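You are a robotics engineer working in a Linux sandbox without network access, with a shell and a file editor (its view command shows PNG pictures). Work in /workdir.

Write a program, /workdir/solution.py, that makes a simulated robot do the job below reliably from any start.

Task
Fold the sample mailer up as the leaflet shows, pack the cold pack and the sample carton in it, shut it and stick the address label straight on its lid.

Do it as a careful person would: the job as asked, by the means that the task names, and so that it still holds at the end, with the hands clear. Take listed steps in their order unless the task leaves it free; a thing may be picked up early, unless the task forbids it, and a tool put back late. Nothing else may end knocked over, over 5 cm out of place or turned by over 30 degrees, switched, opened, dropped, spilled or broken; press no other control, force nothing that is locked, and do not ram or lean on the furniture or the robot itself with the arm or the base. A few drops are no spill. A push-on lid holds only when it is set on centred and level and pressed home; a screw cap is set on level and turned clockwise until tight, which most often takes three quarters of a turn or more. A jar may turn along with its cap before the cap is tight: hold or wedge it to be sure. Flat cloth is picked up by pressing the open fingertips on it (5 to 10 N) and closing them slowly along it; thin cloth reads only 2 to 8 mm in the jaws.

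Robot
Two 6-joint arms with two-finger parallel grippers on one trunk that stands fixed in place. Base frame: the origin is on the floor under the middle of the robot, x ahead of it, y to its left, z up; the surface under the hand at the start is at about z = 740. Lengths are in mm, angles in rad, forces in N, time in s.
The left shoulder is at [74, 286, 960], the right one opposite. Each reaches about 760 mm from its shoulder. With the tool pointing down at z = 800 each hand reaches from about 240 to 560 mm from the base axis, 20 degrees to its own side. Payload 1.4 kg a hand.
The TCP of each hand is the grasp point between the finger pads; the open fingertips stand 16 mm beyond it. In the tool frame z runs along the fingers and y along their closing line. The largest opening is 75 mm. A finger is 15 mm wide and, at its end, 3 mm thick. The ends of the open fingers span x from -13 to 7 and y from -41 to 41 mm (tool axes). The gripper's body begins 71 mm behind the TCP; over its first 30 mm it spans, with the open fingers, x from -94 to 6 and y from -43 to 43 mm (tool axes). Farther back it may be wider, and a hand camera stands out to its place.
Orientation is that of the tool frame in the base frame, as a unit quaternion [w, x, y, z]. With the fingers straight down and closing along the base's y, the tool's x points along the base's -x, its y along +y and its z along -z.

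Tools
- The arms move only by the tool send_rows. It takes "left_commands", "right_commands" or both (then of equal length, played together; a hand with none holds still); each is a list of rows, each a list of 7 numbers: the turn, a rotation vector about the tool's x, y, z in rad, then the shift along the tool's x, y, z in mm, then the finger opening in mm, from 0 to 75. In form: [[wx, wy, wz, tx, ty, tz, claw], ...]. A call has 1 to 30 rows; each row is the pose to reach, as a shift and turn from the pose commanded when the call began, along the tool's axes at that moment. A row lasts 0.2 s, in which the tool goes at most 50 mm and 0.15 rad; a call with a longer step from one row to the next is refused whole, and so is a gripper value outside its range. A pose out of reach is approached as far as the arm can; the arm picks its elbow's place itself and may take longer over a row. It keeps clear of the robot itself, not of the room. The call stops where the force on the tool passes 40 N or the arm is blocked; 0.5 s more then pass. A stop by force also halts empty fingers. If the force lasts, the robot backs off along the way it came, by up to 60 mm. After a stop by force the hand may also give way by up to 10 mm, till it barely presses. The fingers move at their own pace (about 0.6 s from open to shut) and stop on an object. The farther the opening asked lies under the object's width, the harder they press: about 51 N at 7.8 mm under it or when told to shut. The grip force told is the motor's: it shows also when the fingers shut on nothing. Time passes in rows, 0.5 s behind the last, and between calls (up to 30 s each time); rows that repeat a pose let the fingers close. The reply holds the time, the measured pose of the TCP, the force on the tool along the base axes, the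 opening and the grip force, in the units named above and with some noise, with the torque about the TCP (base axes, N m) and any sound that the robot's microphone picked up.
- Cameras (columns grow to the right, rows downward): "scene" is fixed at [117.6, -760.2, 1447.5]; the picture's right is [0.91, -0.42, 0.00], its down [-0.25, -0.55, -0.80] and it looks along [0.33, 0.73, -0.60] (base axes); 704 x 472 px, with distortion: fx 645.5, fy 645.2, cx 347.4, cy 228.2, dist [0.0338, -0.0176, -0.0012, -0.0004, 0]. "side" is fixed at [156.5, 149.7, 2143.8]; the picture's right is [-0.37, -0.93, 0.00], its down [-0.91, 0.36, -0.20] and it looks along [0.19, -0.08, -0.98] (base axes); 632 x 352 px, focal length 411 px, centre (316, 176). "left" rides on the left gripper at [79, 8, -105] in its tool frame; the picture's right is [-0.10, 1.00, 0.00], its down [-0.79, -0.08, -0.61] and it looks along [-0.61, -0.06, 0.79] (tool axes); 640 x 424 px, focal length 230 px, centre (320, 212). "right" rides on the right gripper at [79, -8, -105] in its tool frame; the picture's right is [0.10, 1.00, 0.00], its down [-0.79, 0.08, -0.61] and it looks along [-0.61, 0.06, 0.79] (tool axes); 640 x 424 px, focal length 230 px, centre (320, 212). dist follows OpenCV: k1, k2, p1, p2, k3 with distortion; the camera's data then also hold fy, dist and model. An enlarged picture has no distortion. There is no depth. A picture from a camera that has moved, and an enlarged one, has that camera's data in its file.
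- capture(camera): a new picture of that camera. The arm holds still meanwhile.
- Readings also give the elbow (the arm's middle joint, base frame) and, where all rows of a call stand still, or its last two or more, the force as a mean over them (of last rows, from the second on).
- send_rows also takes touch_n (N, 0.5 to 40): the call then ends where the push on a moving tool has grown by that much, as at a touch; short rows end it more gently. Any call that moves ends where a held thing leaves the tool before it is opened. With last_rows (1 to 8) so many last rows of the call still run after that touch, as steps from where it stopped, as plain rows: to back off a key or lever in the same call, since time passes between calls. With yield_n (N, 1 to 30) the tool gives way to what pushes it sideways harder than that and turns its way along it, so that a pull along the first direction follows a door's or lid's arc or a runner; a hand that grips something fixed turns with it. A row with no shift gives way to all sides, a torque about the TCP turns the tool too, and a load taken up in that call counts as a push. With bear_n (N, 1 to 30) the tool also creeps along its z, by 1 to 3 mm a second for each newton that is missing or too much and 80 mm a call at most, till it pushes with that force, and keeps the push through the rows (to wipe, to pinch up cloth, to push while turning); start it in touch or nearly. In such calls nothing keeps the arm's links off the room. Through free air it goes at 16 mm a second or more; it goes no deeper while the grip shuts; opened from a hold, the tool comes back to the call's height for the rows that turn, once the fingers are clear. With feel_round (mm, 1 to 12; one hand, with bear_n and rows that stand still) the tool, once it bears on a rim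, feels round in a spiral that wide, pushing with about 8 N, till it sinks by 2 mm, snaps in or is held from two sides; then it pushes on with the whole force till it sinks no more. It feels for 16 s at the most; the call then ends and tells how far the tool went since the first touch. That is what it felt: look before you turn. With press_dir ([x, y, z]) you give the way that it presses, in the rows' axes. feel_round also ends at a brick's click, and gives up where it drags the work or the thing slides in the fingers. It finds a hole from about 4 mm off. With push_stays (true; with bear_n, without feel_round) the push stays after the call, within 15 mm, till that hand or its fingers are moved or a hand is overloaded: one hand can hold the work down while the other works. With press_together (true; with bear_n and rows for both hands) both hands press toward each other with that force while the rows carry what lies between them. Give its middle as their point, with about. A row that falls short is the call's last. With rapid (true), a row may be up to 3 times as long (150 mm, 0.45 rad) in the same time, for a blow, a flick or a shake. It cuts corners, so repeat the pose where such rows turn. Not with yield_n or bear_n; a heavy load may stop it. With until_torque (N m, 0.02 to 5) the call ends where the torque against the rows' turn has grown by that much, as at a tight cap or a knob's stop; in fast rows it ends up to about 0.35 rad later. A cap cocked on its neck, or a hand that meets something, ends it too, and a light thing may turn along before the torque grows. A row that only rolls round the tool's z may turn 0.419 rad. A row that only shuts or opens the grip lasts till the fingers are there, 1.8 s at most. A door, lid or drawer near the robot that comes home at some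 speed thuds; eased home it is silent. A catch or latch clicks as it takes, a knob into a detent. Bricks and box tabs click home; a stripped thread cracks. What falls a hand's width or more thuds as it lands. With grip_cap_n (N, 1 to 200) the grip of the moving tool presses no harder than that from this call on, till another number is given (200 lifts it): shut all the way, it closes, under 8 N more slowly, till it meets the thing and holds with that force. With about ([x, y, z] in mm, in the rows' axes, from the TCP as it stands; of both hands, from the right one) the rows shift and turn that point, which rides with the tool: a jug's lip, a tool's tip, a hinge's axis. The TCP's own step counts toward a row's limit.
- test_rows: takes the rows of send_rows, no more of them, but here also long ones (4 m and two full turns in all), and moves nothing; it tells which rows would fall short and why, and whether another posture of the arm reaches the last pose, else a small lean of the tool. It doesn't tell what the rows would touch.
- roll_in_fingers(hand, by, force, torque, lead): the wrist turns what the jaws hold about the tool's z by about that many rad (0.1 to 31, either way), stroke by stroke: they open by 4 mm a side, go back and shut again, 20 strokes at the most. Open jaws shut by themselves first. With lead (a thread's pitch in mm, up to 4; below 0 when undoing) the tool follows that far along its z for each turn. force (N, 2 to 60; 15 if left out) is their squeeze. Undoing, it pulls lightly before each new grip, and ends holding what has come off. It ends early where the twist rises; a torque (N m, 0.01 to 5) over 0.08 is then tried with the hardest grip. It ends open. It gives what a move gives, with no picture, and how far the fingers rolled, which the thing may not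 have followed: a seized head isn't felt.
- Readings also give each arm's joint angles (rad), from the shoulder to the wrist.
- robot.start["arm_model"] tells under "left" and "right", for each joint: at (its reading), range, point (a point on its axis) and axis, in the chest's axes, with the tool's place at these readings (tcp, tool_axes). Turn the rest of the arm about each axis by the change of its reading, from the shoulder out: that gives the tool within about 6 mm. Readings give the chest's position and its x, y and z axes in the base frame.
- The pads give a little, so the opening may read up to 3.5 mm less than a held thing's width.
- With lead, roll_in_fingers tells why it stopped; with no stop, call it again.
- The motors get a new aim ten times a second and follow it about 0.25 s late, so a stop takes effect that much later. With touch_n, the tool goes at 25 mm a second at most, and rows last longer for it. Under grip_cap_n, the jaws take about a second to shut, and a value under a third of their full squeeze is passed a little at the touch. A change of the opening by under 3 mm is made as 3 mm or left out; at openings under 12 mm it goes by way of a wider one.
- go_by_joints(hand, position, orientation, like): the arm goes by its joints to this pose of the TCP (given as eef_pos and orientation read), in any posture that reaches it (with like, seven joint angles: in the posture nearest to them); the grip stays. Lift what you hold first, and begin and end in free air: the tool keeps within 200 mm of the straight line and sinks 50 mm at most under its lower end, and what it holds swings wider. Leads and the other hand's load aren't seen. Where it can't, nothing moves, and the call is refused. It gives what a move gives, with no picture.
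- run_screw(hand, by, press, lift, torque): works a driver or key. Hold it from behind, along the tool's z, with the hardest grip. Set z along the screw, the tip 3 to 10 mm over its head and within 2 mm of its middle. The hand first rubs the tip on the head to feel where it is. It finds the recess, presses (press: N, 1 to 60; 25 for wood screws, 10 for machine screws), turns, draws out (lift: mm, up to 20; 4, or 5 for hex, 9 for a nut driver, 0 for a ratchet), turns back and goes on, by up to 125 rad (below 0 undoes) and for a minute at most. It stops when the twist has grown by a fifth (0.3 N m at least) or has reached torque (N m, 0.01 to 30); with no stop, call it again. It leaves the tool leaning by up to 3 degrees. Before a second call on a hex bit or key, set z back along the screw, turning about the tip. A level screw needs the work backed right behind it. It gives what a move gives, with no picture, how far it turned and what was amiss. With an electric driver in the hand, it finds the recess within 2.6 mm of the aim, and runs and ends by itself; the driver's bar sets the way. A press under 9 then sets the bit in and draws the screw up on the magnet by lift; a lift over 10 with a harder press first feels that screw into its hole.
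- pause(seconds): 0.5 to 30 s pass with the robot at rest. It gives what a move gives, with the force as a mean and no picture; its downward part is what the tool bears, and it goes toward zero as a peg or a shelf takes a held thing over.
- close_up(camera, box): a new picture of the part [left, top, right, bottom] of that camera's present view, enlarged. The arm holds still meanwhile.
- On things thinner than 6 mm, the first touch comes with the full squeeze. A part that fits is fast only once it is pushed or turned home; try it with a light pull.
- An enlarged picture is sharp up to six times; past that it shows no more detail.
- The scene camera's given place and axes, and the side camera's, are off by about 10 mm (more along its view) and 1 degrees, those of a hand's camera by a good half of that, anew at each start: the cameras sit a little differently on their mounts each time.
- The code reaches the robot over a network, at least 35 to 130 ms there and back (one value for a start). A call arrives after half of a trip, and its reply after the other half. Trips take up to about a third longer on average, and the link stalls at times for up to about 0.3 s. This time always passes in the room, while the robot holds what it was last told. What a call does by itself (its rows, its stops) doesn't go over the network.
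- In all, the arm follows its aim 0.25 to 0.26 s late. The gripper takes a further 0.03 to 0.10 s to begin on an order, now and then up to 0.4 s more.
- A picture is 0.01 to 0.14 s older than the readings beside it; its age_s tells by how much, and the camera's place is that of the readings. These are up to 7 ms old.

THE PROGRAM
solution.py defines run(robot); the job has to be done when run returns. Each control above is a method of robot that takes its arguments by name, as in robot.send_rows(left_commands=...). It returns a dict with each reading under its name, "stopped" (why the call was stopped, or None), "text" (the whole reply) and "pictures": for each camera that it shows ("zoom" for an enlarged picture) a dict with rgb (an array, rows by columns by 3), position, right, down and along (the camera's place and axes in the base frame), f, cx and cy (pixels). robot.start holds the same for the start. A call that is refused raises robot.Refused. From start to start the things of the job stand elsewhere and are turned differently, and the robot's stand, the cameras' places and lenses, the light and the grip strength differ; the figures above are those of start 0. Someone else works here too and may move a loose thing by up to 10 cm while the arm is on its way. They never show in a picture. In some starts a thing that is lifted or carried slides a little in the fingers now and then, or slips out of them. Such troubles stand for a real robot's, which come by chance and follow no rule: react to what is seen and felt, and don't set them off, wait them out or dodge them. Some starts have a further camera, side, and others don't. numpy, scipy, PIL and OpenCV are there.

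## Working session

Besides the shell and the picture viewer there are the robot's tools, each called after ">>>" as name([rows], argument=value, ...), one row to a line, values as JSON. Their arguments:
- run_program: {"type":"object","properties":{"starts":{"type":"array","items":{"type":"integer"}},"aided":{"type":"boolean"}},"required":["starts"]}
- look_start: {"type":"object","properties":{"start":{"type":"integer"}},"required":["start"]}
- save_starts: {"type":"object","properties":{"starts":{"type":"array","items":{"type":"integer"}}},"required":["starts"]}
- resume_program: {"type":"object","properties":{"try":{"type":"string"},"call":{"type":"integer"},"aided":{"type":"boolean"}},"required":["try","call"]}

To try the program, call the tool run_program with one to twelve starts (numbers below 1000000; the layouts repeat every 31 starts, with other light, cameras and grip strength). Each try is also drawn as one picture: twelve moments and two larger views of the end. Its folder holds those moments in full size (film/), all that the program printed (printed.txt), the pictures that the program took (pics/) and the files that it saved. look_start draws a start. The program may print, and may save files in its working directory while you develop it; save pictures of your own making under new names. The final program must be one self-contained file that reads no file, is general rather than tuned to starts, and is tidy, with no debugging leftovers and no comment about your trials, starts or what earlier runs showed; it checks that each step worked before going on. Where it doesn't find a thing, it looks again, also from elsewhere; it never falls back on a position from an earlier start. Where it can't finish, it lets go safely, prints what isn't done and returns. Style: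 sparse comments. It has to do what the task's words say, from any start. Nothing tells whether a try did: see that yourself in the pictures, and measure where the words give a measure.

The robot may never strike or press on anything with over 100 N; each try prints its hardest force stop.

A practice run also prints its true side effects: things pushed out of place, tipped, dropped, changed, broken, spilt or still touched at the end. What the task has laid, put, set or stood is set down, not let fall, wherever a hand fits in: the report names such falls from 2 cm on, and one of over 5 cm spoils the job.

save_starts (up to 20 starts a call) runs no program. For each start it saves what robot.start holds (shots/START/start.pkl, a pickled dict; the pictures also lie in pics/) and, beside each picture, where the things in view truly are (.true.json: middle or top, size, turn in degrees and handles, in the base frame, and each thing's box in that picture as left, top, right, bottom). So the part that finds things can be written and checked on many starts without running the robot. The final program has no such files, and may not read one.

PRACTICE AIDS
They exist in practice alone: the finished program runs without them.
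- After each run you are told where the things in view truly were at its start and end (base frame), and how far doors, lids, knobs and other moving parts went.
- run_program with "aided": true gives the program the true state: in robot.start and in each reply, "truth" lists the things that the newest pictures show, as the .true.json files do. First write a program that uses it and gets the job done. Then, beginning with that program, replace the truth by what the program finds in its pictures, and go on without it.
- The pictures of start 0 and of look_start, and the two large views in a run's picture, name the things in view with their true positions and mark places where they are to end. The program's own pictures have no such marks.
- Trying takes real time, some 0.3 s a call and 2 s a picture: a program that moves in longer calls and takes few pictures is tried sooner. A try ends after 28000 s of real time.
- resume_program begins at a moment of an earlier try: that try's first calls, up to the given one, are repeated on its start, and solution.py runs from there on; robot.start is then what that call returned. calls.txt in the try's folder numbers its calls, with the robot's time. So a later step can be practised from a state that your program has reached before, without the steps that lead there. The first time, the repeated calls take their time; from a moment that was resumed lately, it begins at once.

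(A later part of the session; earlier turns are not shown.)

>>> resume_program(try="040_start16", call=191, aided=true)

```text
start 16: the program ran to its end; ended at 358 s after 35 calls; force stops 0; side effects: parcel front is still touched; picture: runs/045_start16/film.png
truly, at the start (base frame, mm): sample mailer middle [441.0, 112.0, 741.0], turned -89.0 degrees; cold pack middle [543.0, 429.0, 749.0], turned 109.0 degrees; sample mailer inside top [445.0, 112.0, 743.0], turned -89.0 degrees; sample carton middle [361.0, 412.0, 749.0], turned 177.0 degrees; address label middle [485.0, -301.0, 816.0], turned -54.0 degrees; sample mailer right front ear middle [355.0, -1.0, 741.0], turned to -0.0 degrees (shut 90.0, open 0.0); sample mailer left front ear middle [349.0, 221.0, 741.0], turned to -0.0 degrees (shut 90.0, open 0.0); sample mailer left inner wall middle [437.0, 301.0, 741.0], turned to 0.0 degrees (shut 90.0, open 0.0); sample mailer left wall top middle [437.0, 267.0, 741.0], turned to 0.0 degrees (shut 90.0, open 0.0); sample mailer left outer wall middle [438.0, 232.0, 741.0], turned to -0.0 degrees (shut 90.0, open 0.0); sample mailer front wall middle [351.0, 110.0, 741.0], turned to 0.0 degrees (shut 90.0, open 0.0); sample mailer right wall top middle [445.0, -43.0, 741.0], turned to 0.0 degrees (shut 90.0, open 0.0); sample mailer right outer wall middle [444.0, -8.0, 741.0], turned to -0.0 degrees (shut 90.0, open 0.0); sample mailer right inner wall middle [446.0, -77.0, 741.0], turned to 0.0 degrees (shut 90.0, open 0.0); sample mailer left back ear middle [528.0, 225.0, 741.0], turned to 0.0 degrees (shut 90.0, open 0.0); sample mailer right back ear middle [533.0, 3.0, 741.0], turned to 0.0 degrees (shut 90.0, open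 0.0)
truly, at the end (base frame, mm): sample mailer middle [391.0, 21.0, 741.0], turned -91.0 degrees; cold pack middle [543.0, 429.0, 749.0], turned 109.0 degrees; sample mailer inside top [395.0, 21.0, 743.0], turned -91.0 degrees; sample carton middle [361.0, 412.0, 749.0], turned 177.0 degrees; address label middle [485.0, -301.0, 816.0], turned -54.0 degrees; sample mailer right front ear middle [330.0, -89.0, 772.0], turned to 0.3 degrees (shut 90.0, open 0.0); sample mailer left inner wall middle [392.0, 120.0, 810.0], turned to 72.8 degrees (shut 90.0, open 0.0); sample mailer front wall middle [332.0, 22.0, 773.0], turned to 90.6 degrees (shut 90.0, open 0.0); sample mailer left wall top middle [393.0, 148.0, 795.0], turned to 33.2 degrees (shut 90.0, open 0.0); sample mailer left lid wing middle [463.0, 120.0, 862.0], turned to -1.4 degrees (shut 90.0, open 0.0); sample mailer right outer wall middle [389.0, -99.0, 742.0], turned to 0.3 degrees (shut 90.0, open 0.0); sample mailer left front ear middle [360.0, 106.0, 771.0], turned to 89.7 degrees (shut 90.0, open 0.0); sample mailer left outer wall middle [393.0, 129.0, 766.0], turned to 51.8 degrees (shut 90.0, open 0.0); sample mailer left back ear middle [428.0, 105.0, 774.0], turned to 90.0 degrees (shut 90.0, open 0.0); sample mailer right wall top middle [388.0, -134.0, 742.0], turned to 0.7 degrees (shut 90.0, open 0.0); sample mailer lid middle [460.0, 19.0, 862.0], turned to -0.4 degrees (shut 90.0, open 0.0)
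truly, parts that move: sample mailer right front ear turns from 90 (shut) to 0 (open) degrees: -0 at the start, -0 to 0.3 on the way, 0.3 at the end; sample mailer left front ear turns from 90 (shut) to 0 (open) degrees: -0 at the start, -0 to 172 on the way, 89.7 at the end; sample mailer left inner wall turns from 90 (shut) to 0 (open) degrees: 0 at the start, 0 to 122.5 on the way, 72.8 at the end; sample mailer left wall top turns from 90 (shut) to 0 (open) degrees: 0 at the start, 0 to 65.7 on the way, 33.2 at the end; sample mailer left outer wall turns from 90 (shut) to 0 (open) degrees: -0 at the start, -1.5 to 90.5 on the way, 51.8 at the end; sample mailer front wall turns from 90 (shut) to 0 (open) degrees: 0 at the start, 0 to 92 on the way, 90.6 at the end; sample mailer right wall top turns from 90 (shut) to 0 (open) degrees: 0 at the start, 0 to 0.7 on the way, 0.7 at the end; sample mailer right outer wall turns from 90 (shut) to 0 (open) degrees: -0 at the start, -0 to 1.4 on the way, 0.3 at the end
  deep O 88.2 T 58.4 I 86.0 BW 79.5 grip 0.0 left goal [-67.8 -10.   16. ] is [-68.  -12.   13.6] F [-1.   0.1  1.1] gap 44.9
  shut O 90.5 T 56.9 I 122.5 BW 81.1 grip 54.7 left goal [-85.1 -10.   16. ] is [-84.  -11.6  13.4] F [3.  2.7 0.1] gap 8.2
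  shut O 90.5 T 57.0 I 122.5 BW 81.4 grip 55.2 left goal [-85.1 -10.   16. ] is [-84.2 -11.8  13.7] F [2.4 1.7 0.1] gap 8.2
  eased O 90.4 T 56.1 I 120.5 BW 81.6 grip 1.6 left goal [-85.1 -10.   16. ] is [-83.6 -10.6  14.3] F [ 1.7  1.4 -1.8] gap 11.7
  shut O 90.5 T 57.3 I 122.1 BW 81.7 grip 39.1 left goal [-85.1 -10.   16. ] is [-84.2 -11.2  13.9] F [2.3 1.3 0.2] gap 8.6
  eased O 90.3 T 55.8 I 119.2 BW 81.8 grip 1.2 left goal [-85.1 -10.   16. ] is [-83.1 -10.4  14.7] F [2.2 1.5 0.2] gap 13.3
  shut O 90.4 T 57.4 I 122.1 BW 81.9 grip 42.6 left goal [-85.1 -10.   16. ] is [-84.2 -10.4  14.7] F [1.8 1.9 0.2] gap 8.6
  eased O 90.2 T 56.5 I 118.6 BW 81.9 grip 0.9 left goal [-85.1 -10.   16. ] is [-82.8 -10.5  14.7] F [ 1.7  0.8 -0.4] gap 13.3
  shut O 90.4 T 57.9 I 121.6 BW 82.0 grip 33.7 left goal [-85.1 -10.   16. ] is [-84.  -10.7  14.6] F [ 2.8  1.4 -0.1] gap 8.6
  open O 90.0 T 55.9 I 116.8 BW 82.0 grip 1.0 left goal [-85.1 -10.   16. ] is [-82.7 -10.5  14.7] F [ 1.4  0.6 -1.2] gap 17.6
  off O 51.8 T 33.2 I 72.8 BW None grip 0.0 left goal [-85.1 -36.3  91.8] is [-83.8 -34.5  92.9] F [-0.2 -0.  -1.3] gap 29.6
CK rolled 215 253s
  press8 O 50.6 T 35.9 I 82.2 BW 82.1 grip 42.2 left goal [-85. -10.  67.] is [-83.3 -10.1  67. ] F [ 0.  -0.5 10.8] gap 0.0
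  press16 O 55.8 T 35.8 I 82.3 BW 82.9 grip 42.4 left goal [-85. -10.  67.] is [-78.6 -10.1  65.5] F [ 0.1 -0.5 19.2] gap 0.0
  press26 O 64.3 T 35.7 I 82.2 BW 86.6 grip 41.8 left goal [-85. -10.  67.] is [-72.5 -15.3  56.9] F [ 0.8 -1.  24.9] gap 0.0
  off O 51.8 T 33.2 I 72.8 BW None grip 42.3 left goal [-85. -10. 107.] is [-80.  -10.8 106.7] F [-0.4  0.5 -0.8] gap 0.0
```

```bash
cd /workdir && ls && ls dev src && wc -l src/*.py dev/*.py && ls runs | tail -20
```

```text
dev
pics
runs
shots
solution.py
src
start0
tmp
dev:
beam.py
bot0.py
build.py
cal16.pkl
calfit.py
calfit2.py
chk.py
common.py
dry.py
e1.py
e10.py
e11.py
e12.py
e13.py
e14.py
e15.py
e16.py
e17.py
e18.py
e19.py
e2.py
e20.py
e21.py
e22.py
e23.py
e24.py
e25.py
e26.py
e27.py
e28.py
e29.py
e3.py
e4.py
e5.py
e6.py
e7.py
e8.py
e9.py
fr.py
harness.py
kin.py
kin0.py
lay.py
lib0.py
mont.py
opt.py
outline.py
rect.py
t_find.py
t_push.py
tri.py
vis0.py

src:
a_geom.py
b_arm.py
c_vis.py
d_cal.py
e_box.py
f_room.py
g_bench.py
   184 src/a_geom.py
   180 src/b_arm.py
   168 src/c_vis.py
    93 src/d_cal.py
    71 src/e_box.py
   147 src/f_room.py
    75 src/g_bench.py
    14 dev/beam.py
    35 dev/bot0.py
     8 dev/build.py
    30 dev/calfit.py
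    40 dev/calfit2.py
    18 dev/chk.py
    89 dev/common.py
    46 dev/dry.py
    37 dev/e1.py
    13 dev/e10.py
    20 dev/e11.py
    14 dev/e12.py
    13 dev/e13.py
    17 dev/e14.py
    22 dev/e15.py
    15 dev/e16.py
    14 dev/e17.py
    19 dev/e18.py
    37 dev/e19.py
    21 dev/e2.py
    22 dev/e20.py
    31 dev/e21.py
    31 dev/e22.py
    16 dev/e23.py
    10 dev/e24.py
    17 dev/e25.py
    11 dev/e26.py
    12 dev/e27.py
    25 dev/e28.py
    19 dev/e29.py
    26 dev/e3.py
    19 dev/e4.py
    30 dev/e5.py
    20 dev/e6.py
    18 dev/e7.py
    19 dev/e8.py
    41 dev/e9.py
    19 dev/fr.py
    97 dev/harness.py
    40 dev/kin.py
    16 dev/kin0.py
    26 dev/lay.py
   124 dev/lib0.py
    13 dev/mont.py
    46 dev/opt.py
    36 dev/outline.py
    15 dev/rect.py
    10 dev/t_find.py
    26 dev/t_push.py
    12 dev/tri.py
    49 dev/vis0.py
  2336 total
026_start16
027_start16
028_start16
029_start16
030_start16
031_start16
032_start16
033_start16
034_start16
035_start16
036_start16
037_start16
038_start16
039_start16
040_start16
041_start16
042_start16
043_start16
044_start16
045_start16
```

```bash
cd /workdir && cat src/a_geom.py src/b_arm.py
```

```text
"""Folds the sample mailer, packs it, shuts it and sticks the address label on its lid."""
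import cv2
import numpy as np
from scipy.optimize import least_squares
from scipy.spatial.transform import Rotation

HANDS = ("left", "right")
SIDE = {"left": 1, "right": -1}
TABLE = 740.0
CARD = 2.7


class Trouble(Exception):
    """A step that could not be done."""


# ---------------------------------------------------------------- geometry

def vec(*v):
    return np.array(v, float)


def unit(v):
    return np.asarray(v, float) / np.linalg.norm(v)


def rot(v):
    return cv2.Rodrigues(np.asarray(v, float))[0]


def rotvec(R):
    return Rotation.from_matrix(R).as_rotvec()


def rx(deg):
    return rot([np.radians(deg), 0, 0])


def ry(deg):
    return rot([0, np.radians(deg), 0])


def rz(deg):
    return rot([0, 0, np.radians(deg)])


def pose(R=np.eye(3), p=(0, 0, 0)):
    T = np.eye(4)
    T[:3, :3], T[:3, 3] = R, p
    return T


def shift(*p):
    return pose(p=p)


def twist(v):
    return pose(rot(v[:3]), v[3:6])


def inv(T):
    return pose(T[:3, :3].T, -T[:3, :3].T @ T[:3, 3])


def tf(T, X):
    return np.asarray(X, float) @ T[:3, :3].T + T[:3, 3]


def flat(x, y, yaw, z=TABLE):
    return pose(rz(yaw), (x, y, z))


def yaw_of(T):
    return np.degrees(np.arctan2(T[1, 0], T[0, 0]))


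def wrap(deg, period=360):
    return (deg + period / 2) % period - period / 2


def between(A, B, s):
    return pose(A[:3, :3] @ rot(s * rotvec(A[:3, :3].T @ B[:3, :3])), A[:3, 3] + s * (B[:3, 3] - A[:3, 3]))


def apart(A, B):
    return np.linalg.norm(B[:3, 3] - A[:3, 3]), np.linalg.norm(rotvec(A[:3, :3].T @ B[:3, :3]))


def line(A, B, step, turn=0.11):
    d, a = apart(A, B)
    n = max(1, int(np.ceil(max(d / step, a / turn))))
    return [between(A, B, (i + 1) / n) for i in range(n)]


# ---------------------------------------------------------------- arm kinematics
# Poses are those of the tip frame: tool axes, origin between the ends of the fingers.

LOW = vec(-2.583, -1.536, 0.035, -1.536, 0.035, -2.059)
HIGH = vec(3.019, 2.059, 3.054, 1.536, 3.107, 2.059)
Q0 = vec(0, 0, np.pi / 2, np.pi / 2, np.pi / 2, 0)
JOINTS = np.array([[0, 0, 0], [20, 0, 0], [20, 0, 264], [265, 0, 324], [265, 0, 250], [265, 0, 214.7]], float)
MASSES = ((1, 1.47, (20, 0, 132)), (2, 0.98, (140, 0, 318)), (3, 0.47, (295, 0, 272)),
          (4, 0.40, (265, 0, 245)), (5, 0.65, (265, 0, 170)))
DOWN = np.diag([-1.0, 1.0, -1.0])
TIP = shift(0, 0, 16)
STIFFNESS = vec(80, 80, 80, 10, 10, 10)


def shoulder(hand):
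    return vec(60, 300 * SIDE[hand], 960)


def links(hand, q):
    """The links' displacements from the reference posture, and the joints' points and axes."""
    s = SIDE[hand]
    axes = np.array([[0, 0, -s], [0, 1, 0], [0, 1, 0], [0, 1, 0], [s, 0, 0], [0, 0, s]], float)
    T, frames, points, dirs = pose(p=shoulder(hand)), [], [], []
    for P, axis, angle in zip(JOINTS, axes, q - Q0):
        points.append(tf(T, P))
        dirs.append(T[:3, :3] @ axis)
        R = rot(axis * angle)
        T = T @ pose(R, P - R @ P)
        frames.append(T)
    return frames, np.array(points), np.array(dirs)


def forward(hand, q):
    return links(hand, q)[0][-1] @ pose(DOWN, (221, 0, 67.7))


def inverse(hand, T):
    s, R = SIDE[hand], T[:3, :3]
    W = T[:3, 3] - 44 * R[:, 0] - 182.3 * R[:, 2] - shoulder(hand)
    azimuth = np.arctan2(W[1], W[0])
    L = rot([0, 0, -azimuth]) @ R @ DOWN
    pitch, lean, roll = np.arctan2(L[0, 2], L[2, 2]), -np.arcsin(np.clip(L[1, 2], -1, 1)), np.arctan2(L[1, 0], L[1, 1])
    r, z = np.hypot(W[0], W[1]) - 20 + 74 * np.sin(pitch), W[2] + 74 * np.cos(pitch)
    upper, lower = 264, np.hypot(245, 60)
    cosine = (r * r + z * z - upper ** 2 - lower ** 2) / (2 * upper * lower)
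    if abs(cosine) > 1:
        return None
    bend = np.arccos(cosine)
    q2 = np.arctan2(r, z) - np.arctan2(lower * np.sin(bend), upper + lower * np.cos(bend))
    q3 = bend - np.arctan2(245, 60)
    return vec(-s * azimuth, q2, q3, pitch - q2 - q3, s * lean, s * roll) + Q0


def margin(hand, T):
    """How far, in rad, the joints stay from their ends (and the elbow from straight) at this pose."""
    q = inverse(hand, T)
    return -1.0 if q is None else min((q - LOW).min(), (HIGH - q).min(), q[2] - 0.45)


def swing(hand, A, B):
    """The poses from A to B with all joints turning evenly."""
    a, b = inverse(hand, A), inverse(hand, B)
    if a is None or b is None:
        raise Trouble(f"the {hand} hand does not reach {B[:3, 3].round()}")
    n = int(max(abs(b - a).max() / 0.11, apart(A, B)[0] / 40)) + 1
    return [forward(hand, a + (b - a) * (i + 1) / n) for i in range(n)]


def gravity(hand, q):
    frames, points, dirs = links(hand, q)
    torque = np.zeros(6)
    for k, mass, centre in MASSES:
        arm = tf(frames[k], centre) - points[:k + 1]
        torque[:k + 1] += 9.81e-3 * mass * (arm[:, 0] * dirs[:k + 1, 1] - arm[:, 1] * dirs[:k + 1, 0])
    return torque


def jacobian(hand, q):
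    """Metres of tip travel per rad, one row a joint."""
    frames, points, dirs = links(hand, q)
    return np.cross(dirs, tf(frames[-1], (221, 0, 67.7)) - points) / 1000


def camera_mount(hand):
    s = SIDE[hand]
    z = unit([-0.6103, -0.0593 * s, 0.79])
    x = vec(-0.0973 * s, 0.9953, 0)
    x = unit(x - z * (x @ z))
    return pose(np.stack([x, np.cross(z, x), z], 1) @ rx(0.08), (79.1, 7.6 * s, -121.1))


# ---------------------------------------------------------------- motion

FLEX = np.radians([0, 0.05, 0.1, 0.38, 0.6, 0])
LASH = np.radians([0.175, 0.11, 0.03, 0.095, 0.125, 0.12])


class Arm:
    """One arm: its calibration, and commands that lead the joints by their friction."""

    def __init__(self, hand):
        self.hand = hand
        self.offsets = np.zeros(6)
        self.base = np.eye(4)
        self.mount = camera_mount(hand)
        self.friction = np.ones(6)
        self.bias = vec(0, -4, 2, 0, 0, 0) / 1000
        self.sense = np.zeros(6)
        self.claw = 75.0
        self.q = self.aim = self.command = self.goal = None
        self.force = np.zeros(3)
        self.gap = 75.0

    def band(self, q):
        return self.friction * vec(7, 3 + 2.2 * abs(gravity(self.hand, q)[1]), 13, 15, 14.5, 15.5) / 1000

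    def error(self, q, sense):
        return self.offsets + FLEX * gravity(self.hand, q) - LASH * sense

    def true(self, q=None):
        q = self.q if q is None else q
        return self.base @ forward(self.hand, q + self.error(q, self.sense))

    def solve(self, T):
        q = inverse(self.hand, inv(self.base) @ T)
        if q is None:
            raise Trouble(f"the {self.hand} hand does not reach {T[:3, 3].round()}")
        return q - self.error(q, 0)

    def lead(self, T, force):
        """The joint command that brings the tip to T and makes it push with the force."""
        q = self.solve(T)
        step = q + LASH * self.sense - self.aim
        self.sense = np.where(step * self.sense < -0.0015, -self.sense, np.where(self.sense == 0, np.sign(step), self.sense))
        q = q + LASH * self.sense
        self.aim = np.where((q - self.aim) * self.sense > 0, q, self.aim)
        self.goal, self.force = T, force
        push = jacobian(self.hand, q) @ force / STIFFNESS
        return np.clip(q + self.band(q) * self.sense + self.bias + push, LOW + 0.005, HIGH - 0.005)

    def shortfall(self):
        """The force that would still be needed to bring the tip to its goal."""
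        J = jacobian(self.hand, self.q)
        give = 1000 * J.T @ (J / STIFFNESS[:, None])
        return np.linalg.solve(give + 1.5 * np.eye(3), (self.goal - self.true())[:3, 3])

    def learn(self, travel):
        """Refines the friction of the joints that have just run freely."""
        lag = self.command - self.q
        wrong = lag - self.band(self.q) * self.sense - self.bias
        ran = (travel * self.sense > 0.02) & (abs(wrong) < 0.02)
        self.friction += np.where(ran, 0.15 * wrong * self.sense * self.friction / self.band(self.q), 0)
        self.bias += np.where(ran, 0.15 * wrong, 0)


class Rig:
    """Both arms and the cameras."""

    def __init__(self, robot):
        self.robot = robot
        self.arms = {hand: Arm(hand) for hand in HANDS}
        self.take(robot.start)
        for hand, arm in self.arms.items():
            arm.aim = arm.command = arm.q
            arm.goal = arm.true()

    def take(self, reply):
        self.reply = reply
        for hand, arm in self.arms.items():
            arm.q = np.delete(reply[hand + "_joint angles"], 2)
            arm.gap = reply[hand + "_finger_gap"]

    def tip(self, hand):
        return self.arms[hand].true()

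    def jump(self, hand, T):
        """Goes by the joints; this also tells the commanded pose anew."""
        arm = self.arms[hand]
        q = arm.solve(T)
        tcp = forward(hand, q) @ inv(TIP)
        self.take(self.robot.go_by_joints(
            hand=hand, position=tcp[:3, 3].tolist(), like=np.insert(q, 2, 0).tolist(),
            orientation=np.roll(Rotation.from_matrix(tcp[:3, :3]).as_quat(), 1).tolist()))
        arm.command, arm.aim, arm.goal, arm.force = q, arm.q, T, np.zeros(3)
        arm.sense = np.sign(q - arm.q)

    def send(self, commands, **options):
        """Plays joint commands, each with an opening, as rows of both hands together."""
        count = max(len(c) for c in commands.values())
        last = {hand: (self.arms[hand].command, self.arms[hand].claw) for hand in commands}
        steps = []
        for i in range(count):
            now = {hand: c[min(i, len(c) - 1)] for hand, c in commands.items()}
            spans = [apart(forward(h, last[h][0]) @ inv(TIP), forward(h, now[h][0]) @ inv(TIP)) for h in now]
            n = int(max(max(d / 46, a / 0.138) for d, a in spans)) + 1
            for k in range(1, n + 1):
                steps.append({h: (last[h][0] + (now[h][0] - last[h][0]) * k / n, now[h][1]) for h in now})
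            last = now
        for i in range(0, len(steps), 30):
            chunk, rows = steps[i:i + 30], {}
            for hand in commands:
                origin = TIP @ inv(forward(hand, self.arms[hand].command))
                moves = [(origin @ forward(hand, s[hand][0]) @ inv(TIP), s[hand][1]) for s in chunk]
                rows[hand + "_commands"] = [[*rotvec(D[:3, :3]).tolist(), *D[:3, 3].tolist(), float(c)] for D, c in moves]
            self.take(self.robot.send_rows(**rows, **options))
            for hand in commands:
                self.arms[hand].command, self.arms[hand].claw = chunk[-1][hand]
            if self.reply["stopped"]:
                print("stopped:", self.reply["stopped"])
                for hand in commands:
                    arm = self.arms[hand]
                    arm.command, arm.aim, arm.goal = arm.q, arm.q, arm.true()
                return False
        return True

    def follow(self, free=False, brace=None, **paths):
        """Moves each named hand through its legs, given as made by to(); the hand named as brace pushes back."""
        options = paths.pop("options", {})
        commands, travel, pushes = {}, {}, []
        for hand, legs in paths.items():
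            arm, rows, claw = self.arms[hand], [], self.arms[hand].claw
            arm.aim = arm.q if free else arm.aim
            for T, step, force, opening, hold in legs:
                T = arm.goal if T is None else T
                claw = claw if opening is None else opening
                begin = arm.force
                poses = line(arm.goal, T, step, min(0.11, 0.02 + 0.006 * step)) if step else swing(hand, arm.goal, T)
                poses = poses if len(poses) > 1 or np.linalg.norm(force - begin) < 4 else poses * 2
                for i, P in enumerate(poses):
                    rows.append((arm.lead(P, begin + (force - begin) * (i + 1) / len(poses)), claw))
                    pushes.append(arm.force)
                rows += rows[-1:] * hold
                pushes += pushes[-1:] * hold
            commands[hand] = rows
            travel[hand] = rows[-1][0] - rows[max(0, len(rows) - 4)][0]
        if brace:
            arm = self.arms[brace]
            commands[brace] = [(arm.lead(arm.goal, vec(*(-0.55 * push[:2]), arm.force[2])), arm.claw) for push in pushes]
        done = self.send(commands, **options)
        if done and free:
            for hand in paths:
                self.arms[hand].learn(travel[hand])
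        return done

    def settle(self, *hands, within=1.0, tries=3):
        """Takes out what is left of the error in free air."""
        for _ in range(tries):
            commands = {}
            for hand in hands:
                arm = self.arms[hand]
                if np.linalg.norm(arm.true()[:3, 3] - arm.goal[:3, 3]) < within:
                    continue
                left = arm.solve(arm.goal) + LASH * arm.sense - arm.q
                turn = (left * arm.sense < 0) & (abs(left) > 0.002)
                arm.sense = np.where(turn, -arm.sense, arm.sense)
                arm.aim = arm.solve(arm.goal) + LASH * arm.sense
                turned = arm.aim + 0.9 * arm.band(arm.q) * arm.sense + arm.bias
                commands[hand] = [(np.where(turn, turned, arm.command + np.clip(left, -0.02, 0.02)), arm.claw)] * 2
            if not commands or not self.send(commands):
                break

    def look(self, camera, box=None):
        reply = self.robot.close_up(camera=camera, box=box) if box else self.robot.capture(camera=camera)
        return View(reply["pictures"]["zoom" if box else camera], camera, self.arms.get(camera))


def to(T=None, step=30, force=(0, 0, 0), claw=None, hold=0):
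    """A leg of a path: its end, mm a row (0: by the joints), the push at its end, the opening, rows of rest."""
    return T, step, vec(*force), claw, hold
```

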